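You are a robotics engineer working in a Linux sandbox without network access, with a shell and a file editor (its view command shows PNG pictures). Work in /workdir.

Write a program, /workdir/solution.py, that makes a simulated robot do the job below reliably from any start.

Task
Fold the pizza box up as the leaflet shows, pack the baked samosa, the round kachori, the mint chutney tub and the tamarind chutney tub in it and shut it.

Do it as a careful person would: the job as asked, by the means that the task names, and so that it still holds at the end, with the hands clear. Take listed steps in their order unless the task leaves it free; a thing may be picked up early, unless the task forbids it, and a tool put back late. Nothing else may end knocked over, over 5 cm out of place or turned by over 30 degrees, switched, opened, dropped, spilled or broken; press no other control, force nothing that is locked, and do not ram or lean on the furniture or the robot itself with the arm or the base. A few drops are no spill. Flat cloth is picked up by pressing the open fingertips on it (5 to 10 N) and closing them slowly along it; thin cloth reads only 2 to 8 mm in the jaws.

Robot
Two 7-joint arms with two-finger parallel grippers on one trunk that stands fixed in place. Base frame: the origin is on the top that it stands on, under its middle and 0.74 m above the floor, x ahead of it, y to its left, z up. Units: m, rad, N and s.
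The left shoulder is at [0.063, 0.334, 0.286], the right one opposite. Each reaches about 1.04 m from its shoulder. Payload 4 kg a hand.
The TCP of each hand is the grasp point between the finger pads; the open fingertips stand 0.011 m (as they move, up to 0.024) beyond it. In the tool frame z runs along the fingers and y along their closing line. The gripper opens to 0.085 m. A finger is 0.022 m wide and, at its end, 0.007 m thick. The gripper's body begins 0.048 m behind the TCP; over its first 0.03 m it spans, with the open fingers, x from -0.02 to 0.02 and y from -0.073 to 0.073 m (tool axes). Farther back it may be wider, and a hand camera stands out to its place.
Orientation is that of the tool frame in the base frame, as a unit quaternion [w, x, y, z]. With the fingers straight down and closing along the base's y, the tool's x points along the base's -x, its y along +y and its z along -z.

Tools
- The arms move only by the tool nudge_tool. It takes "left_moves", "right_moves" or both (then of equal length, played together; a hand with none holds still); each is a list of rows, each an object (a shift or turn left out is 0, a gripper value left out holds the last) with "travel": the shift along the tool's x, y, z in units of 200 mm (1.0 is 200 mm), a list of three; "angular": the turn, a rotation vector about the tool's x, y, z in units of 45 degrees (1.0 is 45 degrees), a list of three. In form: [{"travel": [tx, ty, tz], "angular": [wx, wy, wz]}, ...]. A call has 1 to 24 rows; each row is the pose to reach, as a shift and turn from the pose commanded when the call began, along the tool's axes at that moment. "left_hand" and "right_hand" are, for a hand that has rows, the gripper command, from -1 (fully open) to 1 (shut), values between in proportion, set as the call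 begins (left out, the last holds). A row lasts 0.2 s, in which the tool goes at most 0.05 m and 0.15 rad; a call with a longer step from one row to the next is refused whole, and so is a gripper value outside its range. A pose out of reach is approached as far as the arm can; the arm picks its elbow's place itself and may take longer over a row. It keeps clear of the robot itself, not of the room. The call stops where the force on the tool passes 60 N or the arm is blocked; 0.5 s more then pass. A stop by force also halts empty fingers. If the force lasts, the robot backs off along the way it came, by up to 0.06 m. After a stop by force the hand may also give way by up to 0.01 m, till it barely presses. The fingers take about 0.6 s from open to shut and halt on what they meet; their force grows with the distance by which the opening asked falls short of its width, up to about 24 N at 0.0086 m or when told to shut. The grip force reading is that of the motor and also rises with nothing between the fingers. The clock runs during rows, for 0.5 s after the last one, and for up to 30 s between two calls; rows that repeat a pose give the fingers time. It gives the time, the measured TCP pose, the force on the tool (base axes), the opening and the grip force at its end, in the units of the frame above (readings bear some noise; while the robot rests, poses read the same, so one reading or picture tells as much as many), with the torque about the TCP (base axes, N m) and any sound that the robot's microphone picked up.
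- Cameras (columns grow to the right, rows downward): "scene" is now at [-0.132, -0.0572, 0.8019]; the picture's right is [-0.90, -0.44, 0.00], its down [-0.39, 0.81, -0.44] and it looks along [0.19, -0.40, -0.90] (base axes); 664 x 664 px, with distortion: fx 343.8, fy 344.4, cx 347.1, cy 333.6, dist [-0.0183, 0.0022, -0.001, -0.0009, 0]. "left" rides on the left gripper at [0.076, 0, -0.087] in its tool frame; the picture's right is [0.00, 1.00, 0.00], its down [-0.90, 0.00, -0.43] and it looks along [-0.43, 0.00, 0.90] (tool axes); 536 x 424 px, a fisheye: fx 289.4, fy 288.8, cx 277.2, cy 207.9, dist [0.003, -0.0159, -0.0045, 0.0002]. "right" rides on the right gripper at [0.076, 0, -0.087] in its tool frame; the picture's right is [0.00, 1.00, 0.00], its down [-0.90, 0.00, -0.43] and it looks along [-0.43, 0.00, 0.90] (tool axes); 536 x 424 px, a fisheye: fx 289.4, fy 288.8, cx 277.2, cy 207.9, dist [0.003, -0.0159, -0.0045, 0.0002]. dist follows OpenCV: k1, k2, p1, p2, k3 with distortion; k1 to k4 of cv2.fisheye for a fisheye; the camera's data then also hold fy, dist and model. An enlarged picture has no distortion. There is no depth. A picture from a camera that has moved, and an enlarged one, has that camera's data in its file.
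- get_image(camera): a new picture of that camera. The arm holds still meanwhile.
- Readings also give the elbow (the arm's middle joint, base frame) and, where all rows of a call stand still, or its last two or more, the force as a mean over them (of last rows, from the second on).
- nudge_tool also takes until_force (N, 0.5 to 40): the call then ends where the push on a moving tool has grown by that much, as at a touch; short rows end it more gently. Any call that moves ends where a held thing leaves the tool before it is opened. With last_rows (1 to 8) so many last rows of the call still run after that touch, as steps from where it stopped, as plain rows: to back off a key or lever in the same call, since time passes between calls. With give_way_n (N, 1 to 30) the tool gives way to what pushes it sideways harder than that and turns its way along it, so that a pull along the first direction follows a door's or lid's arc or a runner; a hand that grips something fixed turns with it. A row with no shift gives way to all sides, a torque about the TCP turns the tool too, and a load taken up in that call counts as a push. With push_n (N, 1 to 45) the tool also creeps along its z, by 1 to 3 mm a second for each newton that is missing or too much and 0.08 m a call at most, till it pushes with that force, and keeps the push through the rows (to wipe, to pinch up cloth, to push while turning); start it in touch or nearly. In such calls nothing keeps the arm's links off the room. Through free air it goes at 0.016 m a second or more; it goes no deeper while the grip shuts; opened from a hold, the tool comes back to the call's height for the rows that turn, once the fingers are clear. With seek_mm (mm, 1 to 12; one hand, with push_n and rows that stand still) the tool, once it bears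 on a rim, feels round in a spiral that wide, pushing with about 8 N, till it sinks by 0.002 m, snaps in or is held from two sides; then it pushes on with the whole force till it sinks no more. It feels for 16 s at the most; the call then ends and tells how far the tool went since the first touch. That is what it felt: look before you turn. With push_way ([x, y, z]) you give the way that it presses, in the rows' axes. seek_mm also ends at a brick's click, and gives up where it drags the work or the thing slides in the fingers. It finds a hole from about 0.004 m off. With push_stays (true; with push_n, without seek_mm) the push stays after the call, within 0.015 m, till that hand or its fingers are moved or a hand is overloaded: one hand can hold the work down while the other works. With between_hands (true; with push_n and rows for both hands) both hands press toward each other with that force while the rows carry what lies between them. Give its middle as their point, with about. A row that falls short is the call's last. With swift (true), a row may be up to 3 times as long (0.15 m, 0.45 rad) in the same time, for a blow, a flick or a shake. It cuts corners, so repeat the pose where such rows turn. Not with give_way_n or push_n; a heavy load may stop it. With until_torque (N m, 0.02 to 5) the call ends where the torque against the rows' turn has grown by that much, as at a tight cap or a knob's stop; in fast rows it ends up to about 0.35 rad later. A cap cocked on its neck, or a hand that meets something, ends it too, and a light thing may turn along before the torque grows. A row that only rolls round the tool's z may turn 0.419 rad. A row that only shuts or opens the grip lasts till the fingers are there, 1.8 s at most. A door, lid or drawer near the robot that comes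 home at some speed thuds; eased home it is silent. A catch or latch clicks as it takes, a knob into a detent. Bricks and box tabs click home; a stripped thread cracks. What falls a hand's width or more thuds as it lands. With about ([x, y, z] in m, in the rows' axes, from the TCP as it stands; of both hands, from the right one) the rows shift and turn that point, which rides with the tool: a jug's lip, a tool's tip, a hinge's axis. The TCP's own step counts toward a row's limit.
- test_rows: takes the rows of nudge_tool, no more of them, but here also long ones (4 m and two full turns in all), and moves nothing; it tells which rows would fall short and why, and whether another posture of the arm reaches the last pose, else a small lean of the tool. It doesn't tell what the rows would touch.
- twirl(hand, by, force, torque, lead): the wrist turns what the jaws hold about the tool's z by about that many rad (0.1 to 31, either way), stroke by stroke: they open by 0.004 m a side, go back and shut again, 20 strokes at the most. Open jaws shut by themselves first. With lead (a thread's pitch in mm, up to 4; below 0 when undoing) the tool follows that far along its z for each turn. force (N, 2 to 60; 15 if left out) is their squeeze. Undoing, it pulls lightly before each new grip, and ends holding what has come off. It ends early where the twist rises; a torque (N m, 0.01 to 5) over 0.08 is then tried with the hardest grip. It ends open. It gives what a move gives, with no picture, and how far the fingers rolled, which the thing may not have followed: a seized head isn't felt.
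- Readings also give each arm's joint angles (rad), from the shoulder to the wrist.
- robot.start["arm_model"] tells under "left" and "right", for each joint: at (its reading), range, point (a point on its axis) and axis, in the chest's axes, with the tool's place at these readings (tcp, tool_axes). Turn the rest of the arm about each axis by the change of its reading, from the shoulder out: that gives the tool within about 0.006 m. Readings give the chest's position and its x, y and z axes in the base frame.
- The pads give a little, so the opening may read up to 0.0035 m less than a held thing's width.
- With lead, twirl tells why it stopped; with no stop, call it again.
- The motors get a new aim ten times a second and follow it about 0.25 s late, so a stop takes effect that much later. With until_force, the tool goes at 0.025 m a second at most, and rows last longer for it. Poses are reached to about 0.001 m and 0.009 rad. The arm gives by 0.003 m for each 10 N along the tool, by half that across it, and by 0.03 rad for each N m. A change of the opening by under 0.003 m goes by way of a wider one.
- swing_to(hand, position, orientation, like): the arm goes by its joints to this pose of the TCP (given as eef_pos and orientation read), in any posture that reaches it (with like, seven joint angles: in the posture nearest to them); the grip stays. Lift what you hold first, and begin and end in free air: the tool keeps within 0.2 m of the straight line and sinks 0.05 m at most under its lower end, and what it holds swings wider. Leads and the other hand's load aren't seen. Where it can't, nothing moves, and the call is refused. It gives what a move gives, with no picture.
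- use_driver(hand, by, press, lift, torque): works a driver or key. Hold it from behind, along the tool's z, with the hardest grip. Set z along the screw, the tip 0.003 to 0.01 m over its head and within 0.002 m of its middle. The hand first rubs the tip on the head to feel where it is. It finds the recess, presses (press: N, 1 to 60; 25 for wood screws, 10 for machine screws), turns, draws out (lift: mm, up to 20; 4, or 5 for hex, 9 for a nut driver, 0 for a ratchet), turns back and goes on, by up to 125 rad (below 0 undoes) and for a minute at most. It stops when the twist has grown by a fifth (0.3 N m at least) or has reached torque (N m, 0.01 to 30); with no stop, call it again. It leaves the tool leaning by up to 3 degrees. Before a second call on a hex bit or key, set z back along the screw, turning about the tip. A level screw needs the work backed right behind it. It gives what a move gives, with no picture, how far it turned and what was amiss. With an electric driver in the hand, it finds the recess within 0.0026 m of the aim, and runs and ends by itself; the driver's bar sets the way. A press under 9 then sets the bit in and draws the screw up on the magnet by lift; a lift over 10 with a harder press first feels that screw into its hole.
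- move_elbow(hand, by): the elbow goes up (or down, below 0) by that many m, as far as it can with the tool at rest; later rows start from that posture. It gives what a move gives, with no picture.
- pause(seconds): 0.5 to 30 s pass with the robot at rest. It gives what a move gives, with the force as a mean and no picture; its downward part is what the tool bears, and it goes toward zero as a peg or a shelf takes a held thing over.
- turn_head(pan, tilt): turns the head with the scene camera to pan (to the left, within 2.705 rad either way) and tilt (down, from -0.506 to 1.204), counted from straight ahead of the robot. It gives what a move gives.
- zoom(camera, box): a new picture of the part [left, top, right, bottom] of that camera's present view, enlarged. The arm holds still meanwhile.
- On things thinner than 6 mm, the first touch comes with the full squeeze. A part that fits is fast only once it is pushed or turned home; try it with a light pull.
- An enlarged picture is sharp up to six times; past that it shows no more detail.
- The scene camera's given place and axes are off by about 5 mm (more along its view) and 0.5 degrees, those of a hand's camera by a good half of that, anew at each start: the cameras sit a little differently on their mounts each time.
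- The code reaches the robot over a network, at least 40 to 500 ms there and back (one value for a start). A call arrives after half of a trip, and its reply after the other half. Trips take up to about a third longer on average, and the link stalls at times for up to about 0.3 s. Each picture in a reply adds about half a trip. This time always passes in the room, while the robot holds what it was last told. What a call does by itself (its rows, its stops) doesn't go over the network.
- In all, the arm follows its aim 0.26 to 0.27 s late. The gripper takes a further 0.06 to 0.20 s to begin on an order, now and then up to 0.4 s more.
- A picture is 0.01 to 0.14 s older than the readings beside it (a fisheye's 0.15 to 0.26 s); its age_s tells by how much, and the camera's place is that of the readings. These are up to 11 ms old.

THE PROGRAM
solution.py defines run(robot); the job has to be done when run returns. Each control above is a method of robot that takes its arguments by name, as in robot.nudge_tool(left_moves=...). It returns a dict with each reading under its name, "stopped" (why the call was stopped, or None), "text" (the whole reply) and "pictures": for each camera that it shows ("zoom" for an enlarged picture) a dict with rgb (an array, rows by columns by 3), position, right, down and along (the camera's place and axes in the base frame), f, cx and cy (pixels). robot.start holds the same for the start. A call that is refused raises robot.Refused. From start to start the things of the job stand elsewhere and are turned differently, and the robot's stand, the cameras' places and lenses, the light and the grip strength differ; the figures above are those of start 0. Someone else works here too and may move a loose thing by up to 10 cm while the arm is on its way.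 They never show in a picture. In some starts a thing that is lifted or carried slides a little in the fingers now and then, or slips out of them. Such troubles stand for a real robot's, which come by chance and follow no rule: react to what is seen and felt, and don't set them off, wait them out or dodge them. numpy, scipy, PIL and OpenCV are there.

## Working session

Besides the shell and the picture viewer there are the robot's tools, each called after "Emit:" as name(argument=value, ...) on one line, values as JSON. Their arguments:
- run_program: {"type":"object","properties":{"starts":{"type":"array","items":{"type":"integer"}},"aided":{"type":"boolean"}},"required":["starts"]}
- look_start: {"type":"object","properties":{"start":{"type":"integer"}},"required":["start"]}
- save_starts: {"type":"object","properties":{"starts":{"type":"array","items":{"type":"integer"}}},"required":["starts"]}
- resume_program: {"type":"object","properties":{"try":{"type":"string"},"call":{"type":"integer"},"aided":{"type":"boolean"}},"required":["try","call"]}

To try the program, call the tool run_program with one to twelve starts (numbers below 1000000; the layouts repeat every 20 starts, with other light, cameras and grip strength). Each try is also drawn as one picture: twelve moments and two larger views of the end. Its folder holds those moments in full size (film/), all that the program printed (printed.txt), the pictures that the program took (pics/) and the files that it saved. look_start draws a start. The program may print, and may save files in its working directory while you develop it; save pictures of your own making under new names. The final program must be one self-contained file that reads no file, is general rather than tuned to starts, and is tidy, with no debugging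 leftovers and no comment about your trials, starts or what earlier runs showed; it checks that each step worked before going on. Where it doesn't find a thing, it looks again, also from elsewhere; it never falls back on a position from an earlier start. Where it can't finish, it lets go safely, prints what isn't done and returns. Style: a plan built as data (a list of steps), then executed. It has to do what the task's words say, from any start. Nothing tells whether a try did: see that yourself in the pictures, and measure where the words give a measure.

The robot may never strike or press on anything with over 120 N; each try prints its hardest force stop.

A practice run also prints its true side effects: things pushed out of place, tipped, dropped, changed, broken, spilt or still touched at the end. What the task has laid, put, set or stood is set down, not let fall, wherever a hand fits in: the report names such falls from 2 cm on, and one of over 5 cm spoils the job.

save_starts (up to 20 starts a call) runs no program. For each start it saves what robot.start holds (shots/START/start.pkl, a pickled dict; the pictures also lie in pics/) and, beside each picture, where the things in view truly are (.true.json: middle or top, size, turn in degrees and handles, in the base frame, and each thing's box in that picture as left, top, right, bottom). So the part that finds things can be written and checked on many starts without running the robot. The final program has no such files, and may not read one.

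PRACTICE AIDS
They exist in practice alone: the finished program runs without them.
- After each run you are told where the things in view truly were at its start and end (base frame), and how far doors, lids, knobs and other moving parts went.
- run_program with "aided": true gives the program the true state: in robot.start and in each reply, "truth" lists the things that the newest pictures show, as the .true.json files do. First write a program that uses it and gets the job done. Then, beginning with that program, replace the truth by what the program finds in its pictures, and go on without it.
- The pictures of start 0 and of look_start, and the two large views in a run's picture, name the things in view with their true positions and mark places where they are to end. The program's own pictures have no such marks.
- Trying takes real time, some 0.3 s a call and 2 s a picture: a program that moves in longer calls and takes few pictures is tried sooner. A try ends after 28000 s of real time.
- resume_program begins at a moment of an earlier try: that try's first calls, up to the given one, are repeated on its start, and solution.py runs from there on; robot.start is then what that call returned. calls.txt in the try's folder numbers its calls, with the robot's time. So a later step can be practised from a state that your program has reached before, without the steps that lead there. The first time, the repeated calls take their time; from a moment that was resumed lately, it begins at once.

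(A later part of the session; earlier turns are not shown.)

```bash
cd /workdir && cat dev/src/40*.py
```

```text
# ---------------------------------------------------------------- the snacks

Snack = namedtuple("Snack", "radius height")
SNACKS = {"baked samosa": Snack(0.034, 0.026), "round kachori": Snack(0.028, 0.027),
          "mint chutney tub": Snack(0.024, 0.032), "tamarind chutney tub": Snack(0.024, 0.032)}
Sighting = namedtuple("Sighting", "name quality pose")
FINE = 0.0015


def level_grid(middle, half, step, z):
    offsets = np.arange(-half, half + step / 2, step)
    return np.stack(np.meshgrid(middle[0] + offsets, middle[1] + offsets, [z], indexing="ij"), -1)[:, :, 0]


def ring_mean(layer, inner, outer):
    radius = norm(level_grid((0, 0), FINE * np.ceil(outer / FINE), FINE, 0), axis=-1)
    ring = (radius >= inner) & (radius <= outer)
    return cv2.filter2D(layer, -1, np.float32(ring / ring.sum()))


def spot_tubs(photo, middle, half):
    """A tub shows a white rim round a green or a dark red top."""
    grid = level_grid(middle, half, FINE, SNACKS["mint chutney tub"].height)
    light, warmth, green, seen = photo.at(grid, "light", "warmth", "green", "open")
    white = np.clip(light, -0.3, 1) - np.abs(warmth) - np.abs(green)
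    score = ring_mean(white, 0.020, 0.023) - np.maximum(ring_mean(white, 0.027, 0.031), ring_mean(white, 0.006, 0.016))
    score *= ring_mean(seen, 0, 0.024) > 0.8
    greenness = ring_mean(green, 0.006, 0.016)
    for i, j in np.argwhere((score == ndimage.maximum_filter(score, 21)) & (score > 0.15)):
        name = "mint chutney tub" if greenness[i, j] > 0.12 else "tamarind chutney tub"
        yield Sighting(name, min(score[i, j] / 0.5, 1), shift(*grid[i, j, :2]))


def spot_pastries(photo, middle, half):
    """A pastry is an orange patch of the right size, round or three-cornered; a corner lies along its x."""
    grid = level_grid(middle, half, FINE, 0.012)
    pastry, warmth, green, seen = photo.at(grid, "pastry", "warmth", "green", "open")
    labels, count = ndimage.label(ndimage.binary_fill_holes(ndimage.binary_opening(pastry > 0.5, iterations=3)))
    cut = ndimage.binary_dilation(seen < 0.5, iterations=2, border_value=1)
    for label in np.flatnonzero(np.abs(np.bincount(labels.ravel()) * FINE ** 2 - 0.0021) < 0.0009):
        patch = labels == label
        centre = grid[patch].mean(0)
        spokes = (grid[patch] - centre) @ (1, 1j, 0)
        oval, corners = [(spokes ** n).sum() / (np.abs(spokes) ** n).sum() for n in (2, 3)]
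        hue = np.median(green[patch] / warmth[patch].clip(0.1))
        if cut[patch].any() or abs(oval) > 0.3 or hue > 0.3 or np.abs(spokes).max() > 0.043:
            continue
        name = "baked samosa" if abs(corners) > 0.17 else "round kachori"
        yield Sighting(name, 1 - abs(oval), shift(*centre[:2]) @ rz(np.degrees(np.angle(corners)) / 3))


def spot_snacks(photos, middle=None, half=0.33):
    """The pose of each snack that the photos agree on, taken from the photo that shows it best."""
    sightings = []
    for photo in photos:
        eye = photo.mount[:3, 3]
        window = eye + photo.mount[:3, 2] * eye[2] * 0.7 if middle is None else middle
        for sighting in itertools.chain(spot_tubs(photo, window, half), spot_pastries(photo, window, half)):
            steepness = unit(eye - sighting.pose[:3, 3])[2]
            sightings.append(sighting._replace(quality=sighting.quality * steepness ** 2))

    def support(one):
        return one.quality + sum(other.quality for other in sightings
                                 if other.name == one.name and norm(other.pose[:2, 3] - one.pose[:2, 3]) < 0.015)

    return {sighting.name: sighting.pose for sighting in sorted(sightings, key=support)}


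# ---------------------------------------------------------------- the room

CELL, TALLEST = 0.01, 0.28        # the map's grain, and the height above which nothing stands on the counter
GROUND = level_grid((0.2, -0.05), 1.15, CELL, 0)[45:-45]


def grey_of(photos, points):
    """The counter's colour: the coolest one that is common at these points."""
    colours = np.concatenate([rgb[seen > 0.99] for rgb, seen in (photo.at(points, "rgb", "open") for photo in photos)])
    warmth = np.log(colours[:, 0] / colours[:, 2])
    return np.median(colours[np.abs(warmth - np.percentile(warmth, 22)) < 0.03], axis=0)


class Scene:
    """What is known of the counter and of the things on it."""

    def __init__(self):
        self.box, self.snacks = Box(shift(z=-1)), {}
        self.bare = np.zeros(GROUND.shape[:2], bool)
        self.heights = np.zeros(GROUND.shape[:2])
        self.field = np.ones(GROUND.shape[:2] + (2,))
        self.to_wall, self.wall, self.edge = np.zeros(3), 1.0, -1.0

    def find_counter(self, photos):
        """The counter is a grey strip with the wall along one side and the floor beyond the other."""
        views = np.array([photo.at(GROUND, "counter", "plain", "light", "open") for photo in photos])
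        self.bare = ndimage.binary_opening(views[:, 0].max(0) > 0.9, iterations=2)
        near = norm(GROUND, axis=-1) < 0.97
        border = near & ndimage.binary_dilation(ndimage.binary_opening((views[:, 1].max(0) > 0.9) & ~self.bare, iterations=2), iterations=2)
        slopes = np.stack(np.gradient(ndimage.gaussian_filter(np.float32(self.bare), 1)), -1)[border]
        strips = []
        for across in np.c_[circle(720)[:360], np.zeros(360)]:
            rise = np.bincount(np.int32((GROUND[border] @ across + 1) / CELL), (slopes @ across[:2]) ** 3, 200)
            rise = ndimage.gaussian_filter1d(rise, 1)
            gains = np.tril(np.triu(rise[:, None] - rise, 60), 80)
            low, high = np.unravel_index(np.argmax(gains), gains.shape)
            strips.append((gains.max(), across, (low + 0.5) * CELL - 1, (high + 0.5) * CELL - 1))
        _, across, low, high = max(strips, key=lambda strip: strip[0])
        light = np.where(views[:, 3] > 0.99, views[:, 2], np.nan)
        beyond = [np.nanmedian(light[:, near & (np.abs(GROUND @ across - at) < 0.1)]) for at in (low - 0.15, high + 0.15)]
        self.to_wall, self.wall, self.edge = (across, high, low) if beyond[1] > beyond[0] else (-across, -low, -high)
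        self.bare &= (GROUND @ self.to_wall > self.edge) & (GROUND @ self.to_wall < self.wall)

    def find_blank(self, photos):
        card = np.max([photo.at(GROUND, "card")[0] for photo in photos], axis=0) > 0.5
        labels, _ = ndimage.label(ndimage.binary_opening(card & ~self.bare, iterations=6))
        if not labels.any():
            raise Failed("the box is not in sight")
        points = GROUND[labels == np.argmax(np.bincount(labels.ravel())[1:]) + 1]
        axis = np.linalg.svd(points - points.mean(0), full_matrices=False)[2][0]
        middle = shift(*points.mean(0)) @ rz(np.degrees(np.arctan2(axis[1], axis[0])))
        trials = [slide_to_fit(photos, Box(middle @ rz(turn) @ shift(y=-0.08)), 0.03) for turn in (90, -90)]
        box = refine(photos, max(trials, key=lambda trial: overlap(photos, trial)), {}, calibrate=True)
        if agreement(photos, box) < 0.7:
            raise Failed("the box is not in sight")
        self.box = box

    def carve(self, photos):
        """Map what else stands on the counter: space is empty where a camera sees through it."""
        levels = np.arange(0, TALLEST + CELL, CELL)
        voxels = GROUND[:, :, None] + levels[:, None] * (0, 0, 1)
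        empty, seen = voxels @ self.to_wall < self.edge + 2 * CELL, False
        snacks = np.array([np.r_[pose[:2, 3], 0.016, 0.042] for pose in self.snacks.values()]).reshape(-1, 4)
        for photo in photos:
            blank = ndimage.binary_dilation(silhouette(photo, self.box), iterations=4)
            counter = photo.counter | (blank & (photo.card | photo.dull)) | (photo.cover(snacks) & photo.open)
            eye, pixels = photo.mount[:3, 3], photo.project(voxels)
            on_ground = eye + (voxels - eye) * eye[2] / (eye[2] - voxels[..., 2:])
            floor = on_ground @ self.to_wall < self.edge + 2 * CELL
            for clear, where in ((counter, True), (counter | photo.dull, floor)):
                empty |= where & (photo.sample(ndimage.binary_opening(clear, iterations=2), pixels) > 0.5)
            seen = seen | (photo.sample(photo.open, pixels) > 0.99)
        heights = CELL * np.cumprod(seen & ~empty, axis=2).sum(2)
        self.fill(ndimage.grey_closing(ndimage.grey_opening(heights, 2), 3))

    def fill(self, heights):
        self.heights = heights
        self.field = ndimage.distance_transform_edt(np.arange(0, 0.45, CELL) >= heights[..., None], CELL) - CELL

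    def inland(self, points):
        """How far points lie inside the counter's edge."""
        return points @ self.to_wall - self.edge

    def clutter(self, points):
        """How far points are from the wall and from the mapped things."""
        cells = np.moveaxis((points - GROUND[0, 0]) / CELL, -1, 0)
        return np.minimum(ndimage.map_coordinates(self.field, cells, order=1, mode="nearest"),
                          self.wall - points @ self.to_wall)

    def distance(self, points, skip=()):
        """How far points are from everything but the box, the counter and the snacks to skip."""
        nearest = self.clutter(points)
        for name, pose in self.snacks.items():
            if name not in skip:
                aside = norm(points[..., :2] - pose[:2, 3], axis=-1) - SNACKS[name].radius
                over = points[..., 2] - SNACKS[name].height - pose[2, 3]
                nearest = np.minimum(nearest, np.hypot(aside.clip(0), over.clip(0)) + np.maximum(aside, over).clip(None, 0))
        return nearest
```

```bash
cd /workdir && cat dev/src/50*.py
```

```text
# ---------------------------------------------------------------- choosing hands and routes

Choice = namedtuple("Choice", "score hand style poses balls")
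Stance = namedtuple("Stance", "pose joints balls")
Move = namedtuple("Move", "hand rows width")
APART = 0.02                     # the least gap between the two arms
SNUG = 0.005                     # the least gap between an arm and anything else
ROOMY = 0.03                     # a gap beyond which more room is of no use


class Ways:
    """The ways for a hand to do something: path(*style) for all combinations of styles (value: cost)."""

    def __init__(self, path, styles, width=0.0):
        self.styles, self.width = list(itertools.product(*styles)), width
        self.costs = np.array([sum(options[value] for options, value in zip(styles, style)) for style in self.styles])
        self.poses = np.array([path(*style) for style in self.styles])
        knuckles = hand_at(self.poses, width)[..., 4:, 2] - hand_balls(width)[4:, 3]
        self.room = knuckles.min((1, 2)) + 0.012

    def avoiding(self, boxes, touched=(), slack=0.0, first_ball=0):
        """Keep the hand off all panels of these boxes but the touched ones."""
        centres, radii = hand_at(self.poses, self.width)[..., first_ball:, :], hand_balls(self.width)[first_ball:, 3]
        for box in boxes:
            self.room = np.minimum(self.room, (box.distance(centres, touched) - radii).min((1, 2)) + slack)
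        return self


def crossings(start, goal, height, bow):
    """Rows up to a height, across in a bow away from the robot, and down, with the wrist turning either way."""
    top = [raised(pose, max(0, height - pose[2, 3])) for pose in (start, goal)]
    for turns in (0, -np.sign(wrap(lean_and_yaw(goal)[1] - lean_and_yaw(start)[1]))):
        across = line(*top, 0.036 if bow else 0.046, turns)
        arch = bow * np.sin(np.linspace(0, np.pi, len(across) + 1))[1:]
        yield ((line(start, top[0]) if top[0][2, 3] > start[2, 3] else [])
               + [shift(out) @ pose for out, pose in zip(arch, across)]
               + (line(top[1], goal) if top[1][2, 3] > goal[2, 3] else []))


class Planner:
    """Finds which hand does what, and collision-free routes there."""

    def __init__(self, rig, scene):
        self.rig, self.scene = rig, scene

    def room(self, hand, balls, skip=()):
        """Least gap of each posture (..., b, 4) from the robot's body, the clutter and the snacks."""
        gap = (self.scene.distance(balls[..., :3], skip) - balls[..., 3]).min(-1)
        for fixed, near in ((np.r_[TRUNK, self.rig.arms[OTHER[hand]].stub], 2), (self.rig.arms[hand].stub, 10)):
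            moving = balls[..., :-near, :]
            gap = np.minimum(gap, gaps(moving.reshape(-1, *moving.shape[-2:]), fixed[None]).reshape(gap.shape))
        return gap

    def rank(self, hand, ways, origin=np.eye(4), skip=(), keep=12, allowed=None):
        """The best of the ways, laid out from an origin, that this hand can reach with room to spare."""
        arm, poses = self.rig.arms[hand], origin @ ways.poses
        elbows, spare = arm.elbow_up(poses)
        spare = spare.min(1)
        fit = np.flatnonzero((spare > 0.005) & (ways.room > SNUG) & (allowed(poses) if allowed else True))
        if not len(fit):
            return []
        balls = arm.balls(poses[fit], elbows[fit], ways.width)
        room = np.minimum(self.room(hand, balls, skip).min(1), ways.room[fit])
        scores = np.minimum(room, ROOMY) + np.minimum(spare[fit], ROOMY) / 2 - ways.costs[fit]
        return [Choice(scores[i], hand, ways.styles[fit[i]], poses[fit[i]], balls[i])
                for i in np.argsort(-scores) if room[i] > SNUG][:keep]

    def pairs(self, fold, origin, skip=()):
        """(score, worker's choice, holder's choice) for all that go together, the best first."""
        def off_the_brink(poses):
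            low = tips(poses)[..., 2] < 0.008
            return ~(low & (np.abs(self.scene.inland(tips(poses)) + 0.017) < 0.018)).any(1)

        def supported(poses):
            return self.scene.inland(tips(poses[:, -1])) > fold.footing

        found = []
        for hand in HANDS:
            workers = self.rank(hand, fold.work, origin, skip, 12, off_the_brink)
            holders = workers and self.rank(OTHER[hand], fold.holds, origin, skip, 120, supported)
            if holders:
                bodies = np.array([choice.balls[-1] for choice in holders])
                for worker in workers:
                    apart = gaps(worker.balls[fold.together], bodies).min(0) - APART
                    scores = np.minimum(apart, ROOMY) + [choice.score for choice in holders]
                    found += [(worker.score + scores[i], worker, holders[i])
                              for i in np.argsort(-np.where(apart > 0, scores, -1))[:2] if apart[i] > 0]
        return sorted(found, key=lambda pair: -pair[0])

    def stances(self):
        return {hand: Stance(self.rig.aim[hand], self.rig.joints(hand), self.rig.balls(hand)) for hand in HANDS}

    def route(self, stances, hand, poses, width, load=0.0):
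        """A move of one hand to poses[0] after which the other poses can follow, and the stances then.

        load is how far something held hangs below the TCP. Without such a move the result is None.
        """
        start, goal, side = stances[hand].pose, poses[0], 1 if hand == "left" else -1
        arches = ((0, 0), (0.16, 0), (0.16, 0.12), (0.23, 0), (0.23, 0.12), (0.30, 0), (0.30, 0.12), (0.38, 0))
        direct = [rows for height, bow in arches for rows in crossings(start, goal, height, bow)]
        found = self.best_route(stances, hand, direct, poses, width, load)
        if not found:
            steps = (-0.1 * start[:3, 2], (0, 0.12 * side, 0.04), (0.1, 0.05 * side, 0.04))
            found = self.best_route(stances, hand, [
                line(start, shift(*step) @ start) + rows for step in steps for height in (0.16, 0.32)
                for rows in crossings(shift(*step) @ start, goal, height, 0)], poses, width, load)
        return found

    def best_route(self, stances, hand, routes, poses, width, load):
        arm, goal, tail = self.rig.arms[hand], poses[0], through(poses[0], poses[1:], 0.1)
        count = max(map(len, routes))
        paths = np.array([rows + [goal] * (count - len(rows)) + tail for rows in routes])
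        joints, elbows, misses = arm.follow(stances[hand].joints, paths)
        balls = arm.balls(paths, elbows, width)
        moving = balls[:, :count]
        cargo = paths[:, :count, :3, 3] - (0, 0, load / 2)
        gap = np.minimum(self.room(hand, moving), (self.scene.box.distance(moving[..., :3]) - moving[..., 3]).min(-1))
        gap = np.minimum(gap, np.minimum(self.scene.box.distance(cargo), self.scene.distance(cargo)) - 1.2 * load)
        apart = gaps(balls.reshape(-1, *balls.shape[2:]), stances[OTHER[hand]].balls[None]).reshape(len(routes), -1)
        apart -= APART + np.minimum(apart[:, :1] - APART - 0.012, 0) * (np.arange(apart.shape[1]) < 3)
        tightest = np.minimum(np.minimum(gap[:, 0], gap[:, -1]) - 0.012, 0)[:, None]
        gap = np.minimum(gap - tightest, apart[:, :count] + 0.004).min(1)
        slack = (arm.limits[:, 1] - np.abs(joints))[..., [0, 2, 4, 6]].min(2)
        good = ((misses.max(1) < 0.004) & (gap > 0.008) & (apart.min(1) > -0.004)
                & (slack[:, count - 1:].min(1) > 0.15) & (np.abs(np.diff(joints, axis=1)).max((1, 2)) < 0.5))
        if not good.any():
            return None
        merit = np.minimum(gap, ROOMY) + 0.02 * np.minimum(slack.min(1), 0.5) - [0.0004 * len(rows) for rows in routes]
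        best = np.argmax(np.where(good, merit, -np.inf))
        return Move(hand, routes[best], width), {**stances, hand: Stance(poses[-1], joints[best, -1], balls[best, -1])}

    def parkings(self, stances, hand):
        """Moves to places high up on the hand's own side, with the stances after them."""
        side = 1 if hand == "left" else -1
        for x, y in ((0.42, 0.30), (0.38, 0.55), (0.25, 0.72), (0.50, 0.12)):
            for yaw in (0, 90 * side, -90 * side):
                found = self.route(stances, hand, [shift(x, side * y, 0.34) @ rz(yaw) @ DOWN], self.rig.width[hand])
                if found:
                    yield found
                    break

    def approaches(self, stances, hand, poses, width, load=0.0):
        """Lists of moves that bring a hand to poses[0], the other making way if it has to, and the stances after."""
        for aside, before in itertools.chain([(None, stances)], self.parkings(stances, OTHER[hand])):
            found = self.route(before, hand, poses, width, load)
            if found:
                yield [aside] * bool(aside) + [found[0]], found[1]
```

```bash
cd /workdir && cat dev/src/60*.py
```

```text
# ---------------------------------------------------------------- two hands on the box

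HOLD_FORCE = 40.0                # with which the holding hand presses the box on the counter
GENTLY = 0.004                   # length of a row that lands a finger on something hard


class Grip:
    """One hand at work on the box. Its poses and forces are in the box's frame."""

    def __init__(self, rig, choice, origin):
        self.rig, self.hand, self.style, self.origin = rig, choice.hand, choice.style, origin
        self.way_in, self.way_out = list(inv(origin) @ choice.poses), []

    def go(self, poses, stride=0.046):
        self.rig.go(self.hand, self.origin @ np.array(poses), stride=stride)

    def aim(self):
        return inv(self.origin) @ self.rig.aim[self.hand]

    def pose(self):
        return inv(self.origin) @ self.rig.pose(self.hand)

    def force(self):
        return self.rig.force(self.hand) @ self.origin[:3, :3]

    def land(self):
        """Set the shut fingers down at the end of the way in."""
        *above, spot = self.way_in
        self.way_out = self.way_in[::-1]
        self.go(above[1:] + line(above[-1], raised(spot, -0.012), 1.5 * GENTLY), stride=0.025)
        if self.force()[2] < 3:
            raise Failed("the box was not felt under the holding hand")

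    def brace(self, sideways=(0, 0), down=HOLD_FORCE):
        """Press down, and lean against a sideways push that the other hand is going to give."""
        for _ in range(4):
            force = self.force()
            excess = force - (*sideways, down)
            if norm(excess) < 4:
                break
            self.way_out.insert(0, self.aim())
            give = np.clip((self.pose() - self.aim())[2, 3] / max(force[2], 3), 0.0003, 0.001)
            grown = force[:2] * max(1, down / max(force[2], 10)) - sideways
            self.go([shift(*np.clip(np.r_[grown / 1600, excess[2] * give], -0.015, 0.015)) @ self.aim()], stride=0.008)

    def bear_down(self, force, seconds):
        """Press straight down with about this force for a while: a crease sets the more, the longer it is held."""
        for _ in range(4):
            missing = force - self.force()[2]
            if missing < 0.15 * force:
                break
            self.go([raised(self.aim(), -missing / 2900)], stride=0.005)
        self.rig.call("pause", seconds=seconds)

    def catch_edge(self, finger, reach, push):
        """Slide a fingertip along the counter till it pushes on a panel's edge with about this force.

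        finger(u, z) is the tool u out and z up from the panel's crease. Returns the edge's u, how far
        the aim lies beyond it, and the z that keeps the fingertip on the counter.
        """
        down, lean = -0.003, (push - 3) / STIFFNESS + 0.003
        outward = (finger(1, 0) - finger(0, 0))[:3, 3]
        self.go([finger(reach + 0.009, z) for z in (0.012, 0.005, 0.002, 0, down)], stride=0.03)
        down += np.clip((self.force()[2] - 4) / STIFFNESS, -0.0015, 0.001)
        for _ in range(4):
            self.go([finger(reach - lean, down)], stride=GENTLY)
            force = self.force() @ outward
            if force > 0.9 * push:
                edge = reach + (self.pose() - finger(reach, 0))[:3, 3] @ outward
                return edge, edge - reach + lean, down
            lean += min((1.1 * push - force) / STIFFNESS * 1.4, 0.006)
        raise Failed("the panel's edge was not felt")

    def lift_edge(self, finger, reach, push, scrub):
        """Lift a panel that lies flat to 65 degrees.

        Friction on the edge lifts it at first, by the angle scrub. The panel then springs back to a
        little above the counter, and the fingertip takes it again, now from below its edge.
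        """
        edge, lean, down = self.catch_edge(finger, reach, push)

        def arc(inward, sink, angles):
            return [finger((edge - inward) * cos(a), max((edge - inward) * sin(a) - sink, down)) for a in angles]

        clear = finger(edge + 0.005, 0.3 * reach * sin(scrub))
        self.go(arc(lean, 0.002, scrub * np.array([0, 0.2, 0.45, 0.7, 1, 1, 0.65]))
                + [clear] + line(clear, finger(edge + 0.005, down), 0.8 * GENTLY))
        self.go([finger(edge, down)] + arc(0.8 * lean, 0.0045, (0, 8, 14, 21)) + arc(0.5 * lean, 0.0045, (30, 41, 53, 65)))
        if self.force() @ (finger(1, 0) - finger(0, 0))[:3, 3] < 0.08 / reach:
            raise Failed("its edge slipped off the finger")


# ---------------------------------------------------------------- the folds
# A style lists the values that a pose may be varied by, each with its cost in metres of clearance.

LEANS = {0: 0, 12: 0.004, -12: 0.004, 24: 0.012, -24: 0.012}
STOOPS = {0: 0, 9: 0.007, 18: 0.022}
FLIPS = {1: 0, -1: 0}
TURNS = dict.fromkeys(range(0, 360, 30), 0)
TILTS = {15: 0, 27: 0.001, 37: 0.003, 46: 0.005, 55: 0.009}


def poker(spot, lean, stoop, flip):
    """The shut tool with its narrow side facing along -x of the spot and its lowest corner on the spot."""
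    return (spot @ rx(lean) @ ry(-stoop) @ shift(PAD_HALF, PAD_THICK * np.sign(lean), tip_length(0))
            @ rz(90 + 90 * flip) @ DOWN)


def presser(turn, tilt):
    """The shut tool, tilted towards a heading, with its lowest edge at the origin."""
    return rz(turn) @ ry(tilt) @ DOWN @ shift(PAD_HALF * np.sign(tilt), 0, -tip_length(0))


class Fold:
    """A fold that one hand makes while the other holds the box down, planned in the box's frame.

    A kind of fold says by which styles and path the working hand goes, which panels it touches, where the
    other may press, what states the box passes through, and which outcomes a look has to tell apart,
    the wanted one first.
    """

    footing = 0.03               # how far inside the counter's edge the holding hand must press
    together = slice(None)       # the working hand's poses that the holding hand has to be clear of

    def __init__(self, name, angles):
        self.name, self.box = name, Box(np.eye(4), angles)
        self.held, self.crease, self.reach = self.box, self.box.crease(name), length_of(name)
        self.describe()
        self.passes = [self.held] + [self.held.folded(state) for state in self.states]
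        self.bulk = np.concatenate([box.points() for box in self.passes])

    def work(self):
        return Ways(self.path, self.styles).avoiding([self.held], self.touched, slack=0.012, first_ball=4)

    def holds(self):
        def path(spot, turn, tilt):
            return [shift(*spot, CARD + z) @ presser(turn, tilt) for z in (0.075, 0.012, 0)]

        return Ways(path, [self.spots, TURNS, TILTS]).avoiding(self.passes, ["floor"])

    def finger(self, style, u, z):
        """The tool with its fingertip u out and z up from the crease."""
        return poker(self.crease @ shift(u, style[0], z), *style[1:4])

    def take_hold(self, holder):
        holder.land()
        holder.brace(-6 * self.crease[:2, 0])


class Flap(Fold):
    """A flat panel is lifted by its edge and pressed right over; it springs back by about half."""

    def on_arc(self, style, angle):
        radius = self.reach - 0.0085
        return self.finger(style, radius * cos(angle) + 0.0015 * sin(angle), radius * sin(angle) - 0.0015 * cos(angle))

    def path(self, *style):
        return [self.finger(style, self.reach + 0.01, 0.08), self.finger(style, self.reach + 0.01, 0),
                self.on_arc(style, 90), self.on_arc(style, self.most), raised(self.on_arc(style, 90), 0.05)]

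    def lift(self, worker):
        style = worker.style
        if self.box.angles[self.name] < 22:
            worker.lift_edge(functools.partial(self.finger, style), self.reach, 15, 32)
        else:
            worker.go([self.finger(style, self.reach + 0.01, 0.008)] + [self.on_arc(style, a) for a in range(13, 66, 13)], 0.03)


class Side(Flap):
    most = 175

    def describe(self):
        ears = [self.name.replace("side", end + " ear") for end in ("front", "back")]
        self.touched = [self.name] + ears
        self.styles = [{0: 0, 0.03: 0.006, -0.03: 0.006, 0.06: 0.015, -0.06: 0.015}, LEANS, STOOPS, FLIPS]
        self.spots = {(-self.crease[0, 0] * x, y): 0.3 * abs(y) for x in (0.01, 0.04) for y in (-0.03, 0, 0.03)}
        self.states = [{self.name: angle, **dict.fromkeys(ears, -35 * (angle > 90))} for angle in (50, 92, 160)]
        self.outcomes = [self.states[1]] + [{self.name: angle} for angle in (0, 15, 35, 60)]

    def make(self, worker, holder):
        style = worker.style
        self.lift(worker)
        worker.go([self.on_arc(style, a) for a in (78, 92, 106, 120, 134)]
                  + [self.finger(style, -0.042, 0.022), self.finger(style, -0.049, 0.010)])
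        worker.bear_down(28, 7.5)
        worker.go([self.finger(style, -0.046, 0.006), self.finger(style, -0.044, 0.018)], stride=0.015)
        worker.go([self.on_arc(style, a) for a in range(145, 60, -13)] + [self.finger(style, 0.03, 0.1)])


class Wing(Flap):
    """The holding hand presses the lid flat, which rocks the tray up behind it."""

    most, rest = 168, 100

    def describe(self):
        box = self.box.folded({"lid": self.box.angles["lid"] / 2})
        self.held = box.moved(box.folded({"back wall": 0, "lid": 0}).panels()["lid"] @ inv(box.panels()["lid"]))
        self.crease, self.touched = self.held.crease(self.name), [self.name, "lid"]
        side = round(self.crease[0, 0])
        self.styles = [{-side * y: 0.2 * abs(y + 0.01) for y in (0.01, -0.01, -0.035)}, LEANS, STOOPS, FLIPS]
        self.states = [{self.name: angle} for angle in (self.rest, self.most)]
        self.outcomes = [{self.name: angle} for angle in (self.rest, 0, 0.25 * self.rest, 0.5 * self.rest)]

    def holds(self):
        wall, lid = self.box.angles["back wall"], self.box.angles["lid"]
        slopes = [(a, lid) for a in np.linspace(wall + 22, 0, 7)] + [(0, 4), (0, 0)]
        lids = [self.box.folded({"back wall": a, "lid": b}).panels()["lid"] for a, b in slopes]

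        def path(spot, turn, tilt):
            return [shift(*place(pose, (*spot, CARD / 2))) @ presser(turn, tilt) for pose in lids]

        ways = Ways(path, [{(0.085, 0): 0, (0.085, 0.015): 0.001, (0.085, -0.015): 0.001}, TURNS, TILTS])
        return ways.avoiding(self.passes, ["lid", "back wall"])

    def make(self, worker, holder):
        style = worker.style
        self.lift(worker)
        worker.go([self.on_arc(style, a) for a in [*range(78, self.most, 14), self.most]])
        if self.most > 160:
            worker.bear_down(14, 3)
        worker.go([self.on_arc(style, a) for a in np.arange(self.most - 14, 0.36 * self.most, -13)]
                  + [self.finger(style, 0.045, 0.05), self.finger(style, 0.045, 0.1)])


class LidFlap(Wing):
    """The flap gets only half a fold: its spring against the front wall is what keeps the lid shut."""

    most, rest = 110, 53


class Ear(Fold):
    """An ear is swept round almost to its side wall, so that it springs back to about square.

    The fingertip keeps low and turns with the ear: a higher push would tip the wall and jam the ear.
    """

    most, seconds, rest = 162, 0, 84

    def describe(self):
        self.side, self.end = (1 if "right" in self.name else -1), (-1 if "front" in self.name else 1)
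        self.first = 20 if self.box.angles[self.name] > 70 else -68
        self.touched = [self.name, PANELS[self.name].parent]
        self.styles = [{(0, 0): 0.004, (10, 0): 0, (20, 0): 0, (30, 0): 0.004, (20, 10): 0.008, (30, 10): 0.008}, FLIPS]
        self.spots = {(x, -self.end * y): 0 for x in (-0.04, 0, 0.04) for y in (0, 0.03)}
        self.states = [{self.name: angle} for angle in (self.rest, 30, 125)]
        self.outcomes = [{self.name: angle} for angle in (self.rest, -35, -15, 10)]

    def finger(self, style, angle, radius=0.038, z=0.007):
        (lean, inward), flip = style
        side, end = self.side, self.end
        along, normal = np.array([-side * sin(angle), end * cos(angle), 0]), np.array([side * cos(angle), end * sin(angle), 0])
        turn = rx(-end * lean) @ ry(-side * inward) @ rz(side * end * np.clip(angle, -25, 140) + 90 + 90 * flip) @ DOWN
        depth, low = np.abs(np.array([normal, (0, 0, 1)]) @ turn[:3, :2]) @ (PAD_HALF, PAD_THICK)
        tip = (side * 0.0915, end * 0.0935, z + low) + radius * along + (depth + CARD / 2) * normal
        return shift(*tip) @ turn @ shift(z=-tip_length(0))

    def path(self, *style):
        return ([self.finger(style, self.first, 0.05, z) for z in (0.08, 0.007)]
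                + [self.finger(style, a) for a in np.linspace(max(self.first, 0), self.most, 4)] + [self.finger(style, 60, z=0.08)])

    def take_hold(self, holder):
        holder.land()
        holder.brace()

    def make(self, worker, holder):
        finger = functools.partial(self.finger, worker.style)
        worker.go([finger(self.first, 0.05), finger(self.first + 18, 0.044)]
                  + [finger(a) for a in [*range(self.first + 34, self.most, 14), self.most]], stride=0.03)
        if self.seconds:
            worker.rig.call("pause", seconds=self.seconds)
        worker.go([finger(a) for a in range(146, 60, -14)] + [finger(60, z=0.08)], stride=0.03)


class FirmEar(Ear):
    """A back ear is set past square, so that it cannot hold the back wall down.

    That takes a push which the side walls stand only after the front wall has locked them.
    """

    most, seconds, rest = 172, 6, 98


class Front(Fold):
    """The front wall is stood up and the inner wall rolled down over the ears till its tabs click in."""

    span = 0.1067                # from the front crease to the inner wall's edge

    def describe(self):
        self.touched = FRONT_STRIP
        self.styles = [{0: 0}, LEANS, {0: 0}, FLIPS]
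        self.spots = {(x, y): 0.04 * abs(x) for x in (-0.04, 0, 0.04) for y in (0.025, 0.05)}
        self.states = [dict(zip(FRONT_STRIP, angles)) for angles in ((45, 0, 0), (90, 10, 10), (90, 70, 50))]
        self.outcomes = [dict(zip(FRONT_STRIP, angles)) for angles in ((90, 90, 90), (0, 0, 0), (20, 8, 8), (35, 20, 20), (48, 46, 45))]
        self.outcomes[0].update({side + part: 90 for side in HANDS for part in (" side", " front ear")})

    def stroke(self, style, *points):
        return [self.finger(style, u / 1000, z / 1000) for u, z in points]

    def path(self, *style):
        return self.stroke(style, (117, 100), (117, 0), (60, 70), (-21, 90), (-59, 32), (-28, 14), (-40, 100))

    def make(self, worker, holder):
        stroke = functools.partial(self.stroke, worker.style)
        if self.box.angles["wall top"] > 30:
            worker.go(stroke((50, 62), (25, 62), (13, 65), (0, 68), (-20, 66), (-35, 58), (-44, 48), (-50, 36)), stride=0.02)
        else:
            if self.box.angles["front wall"] < 12:
                worker.lift_edge(functools.partial(self.finger, worker.style), self.span, 12, 24)
            else:
                worker.go(stroke((117, 6), (95, 12), (85, 40), (65, 65), (40, 84)), stride=0.03)
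            worker.go(stroke(*ROLL_PATH), stride=0.012)
        worker.go(stroke((-56, 18), (-47, 9), (-42, 5)), stride=0.012)
        self.drive_home(worker, holder, stroke)

    def drive_home(self, worker, holder, stroke):
        """The tabs scrape over the floor, and the box gives way a little: the holding hand tells how far."""
        origin, anchor = worker.origin, tips(holder.pose())

        def follow():
            worker.origin = origin @ shift(*(tips(holder.pose()) - anchor)[:2])

        holder.brace((0, -12))
        for u, z in ((-35, 5), (-26, 13), (-20, 17), (-14, 20), (-9, 22), (-4, 24)):
            follow()
            worker.go(stroke((u, z)), stride=0.005)
            follow()
            if place(inv(self.crease), tips(worker.pose()))[0] + PAD_HALF > -0.0105 or norm(worker.force()) > 42:
                break
        worker.go(stroke((-30, z - 5), (-40, 30), (-40, 75)), stride=0.02)
        holder.brace(down=25)
        follow()
        worker.go(stroke((-15, 75), (-15, 59), (-15, 55), (-15, 52), (-15, 49)), stride=0.02)
        if worker.force()[2] > 4:
            worker.bear_down(20, 0.5)
        worker.go(stroke((-16, 60), (-16, 120)))


ROLL_PATH = ((12, 90), (-20, 92), (-38, 82), (-44, 64), (-50, 46), (-68, 36))


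class Lid(Fold):
    """The back wall and the lid are stood up; they spring back more than half way.

    Friction on its edge lifts the lid off the counter, so that a slanting finger gets under it.
    """

    hinge, span = length_of("back wall"), length_of("lid") + length_of("flap")

    def describe(self):
        self.touched = ["flap", "lid"]
        self.styles = [{0: 0, 0.04: 0.004, -0.04: 0.004}, LEANS, FLIPS, {35: 0, 25: 0.008}]
        self.spots = {(x, y): 0.04 * abs(x) for x in (-0.04, 0, 0.04) for y in (-0.04, -0.01)}
        self.states = [{"back wall": angle, "lid": 26} for angle in (0, 40, 80)]
        self.outcomes = [{"back wall": wall, "lid": lid, "flap": flap} for wall, lid, flap in ((26, 15, 11), (0, 0, 0), (0, 10, 8), (0, 28, 11), (0, 50, 11))]

    def finger(self, style, u, z):
        return poker(self.crease @ shift(self.hinge + u, style[0], z), style[1], 0, style[2])

    def under(self, style, wall, lid=None, radius=0.208, below=0.015):
        lid = min(14 + wall, 24) if lid is None else lid
        u, z = self.hinge * cos(wall) + radius * cos(wall + lid), self.hinge * sin(wall) + radius * sin(wall + lid)
        return poker(self.crease @ shift(u, style[0], z - below * cos(wall + lid)), style[1], -style[3], style[2])

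    def path(self, *style):
        under = functools.partial(self.under, style)
        return [self.finger(style, self.span + 0.01, 0.08), self.finger(style, self.span + 0.01, 0), under(0, 0, self.span + 0.02, -0.03),
                under(30), under(60), under(92), under(20, radius=self.span + 0.03, below=-0.02)]

    def make(self, worker, holder):
        finger, under, span = functools.partial(self.finger, worker.style), functools.partial(self.under, worker.style), self.span
        if self.box.angles["lid"] < 9:
            edge, lean, down = worker.catch_edge(finger, span, 9)

            def arc(inward, angles):
                return [finger((edge - inward) * cos(a), max((edge - inward) * sin(a) - 0.003, down)) for a in angles]

            worker.go(arc(lean, (1.5, 5, 10, 17, 25, 34, 27)) + arc(0, [18]) + arc(-0.007, [11]), stride=0.035)
        slant = 2 * PAD_HALF * sin(worker.style[3]) + 0.004
        worker.go([under(0, 0, span + 0.03, -0.028), under(0, 0, span + 0.02, -slant), under(0, 0, 0.21, -slant)]
                  + [under(a) for a in (0, 10, 20, 32, 44, 56, 68, 80, 88, 92, 92, 92)], stride=0.035)
        worker.go([under(a) for a in range(80, 19, -12)]
                  + [under(18, radius=span + 0.03), under(20, radius=span + 0.03, below=-0.06)], stride=0.04)


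class Shut(Fold):
    """One hand swings the lid over and presses it down. The other stops the box from sliding, then tucks the flap in."""

    footing, together = -np.inf, slice(-2, None)

    def describe(self):
        self.first = min(self.box.angles["back wall"] + 0.8 * self.box.angles["lid"], 56)
        self.touched = LID_STRIP
        self.styles = [LEANS, {0: 0, -10: 0.004}, FLIPS]
        self.states = [self.swung(angle) for angle in (60, 90, 120, 150, 180)]
        self.outcomes = [{"back wall": wall, "lid": lid, "flap": flap} for wall, lid, flap in
                         ((89, 93, 87), (20, 10, 53), (40, 25, 55), (50, 45, 58), (70, 60, 60), (88, 70, 70))]

    @staticmethod
    def swung(angle):
        wall = min(90, angle, 50 + (angle - 50) * 0.68)
        return {"back wall": wall, "lid": angle - wall}

    def behind(self, style, angle, radius=None, below=None):
        """The finger on the back of the lid at this angle, on its edge at first and then nearer its hinge."""
        radius = radius or np.interp(angle, (88, 98, 128, 160), (length_of("lid"), 0.16, 0.125, 0.1))
        below = (0.018 * (angle < 90) if below is None else below) - 2 * PAD_HALF * max(0, sin(angle - 180 - style[1]))
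        lid = self.box.folded(self.swung(angle)).panels()["lid"]
        return poker(shift(*place(lid, (radius, 0, -CARD / 2)) - (0, 0, below)) @ rz(90), *style)

    @staticmethod
    def before(style, y, z):
        return poker(shift(0, y, z - 2 * PAD_HALF * sin(style[1])) @ rz(-90), *style)

    def path(self, *style):
        return [self.behind(style, self.first, 0.205, below) for below in (-0.07, 0.025)] + [self.behind(style, a) for a in (60, 88, 130, 180)]

    def holds(self):
        def path(*style):
            return [self.before(style, y, z) for y, z in ((-0.125, 0.11), (-0.125, 0.025), (-0.14, 0.085), (-0.068, 0.059))]

        return Ways(path, [LEANS, {-10: 0, -20: 0.004}, FLIPS]).avoiding([self.box], slack=0.012, first_ball=4)

    def take_hold(self, holder):
        holder.way_out = [self.before(holder.style, -0.13, 0.12)]
        holder.go([self.before(holder.style, y, 0.025) for y in (-0.125, -0.1)], stride=0.025)

    def make(self, worker, holder):
        behind, before = functools.partial(self.behind, worker.style), functools.partial(self.before, holder.style)

        def crease_at(angle):
            return 0.095 + length_of("lid") * cos(angle)

        worker.go([worker.way_in[1]] + [behind(a) for a in [*np.linspace(self.first, 58, 4), *range(68, 119, 10)]], stride=0.025)
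        holder.go([before(-0.125, 0.03), before(-0.14, 0.085)], stride=0.025)
        worker.go([behind(a) for a in (128, 138, 148, 160)], stride=0.02)
        holder.go([before(-0.112, 0.077), before(-0.098, 0.065), before(crease_at(160) + 0.008, 0.059)], stride=0.012)
        for angle, over in ((166, 0.008), (171, 0.007), (176, 0.003)):
            holder.go([before(crease_at(angle) + over, 0.059)], stride=0.006)
            worker.go([behind(angle)], stride=0.006)
        holder.go([before(-0.115, 0.062), before(-0.125, 0.12)], stride=0.02)
        worker.go([behind(180)], stride=0.006)
        worker.bear_down(14, 2)
        worker.go([behind(180, below=-0.01), behind(180, below=-0.1)], stride=0.02)
```

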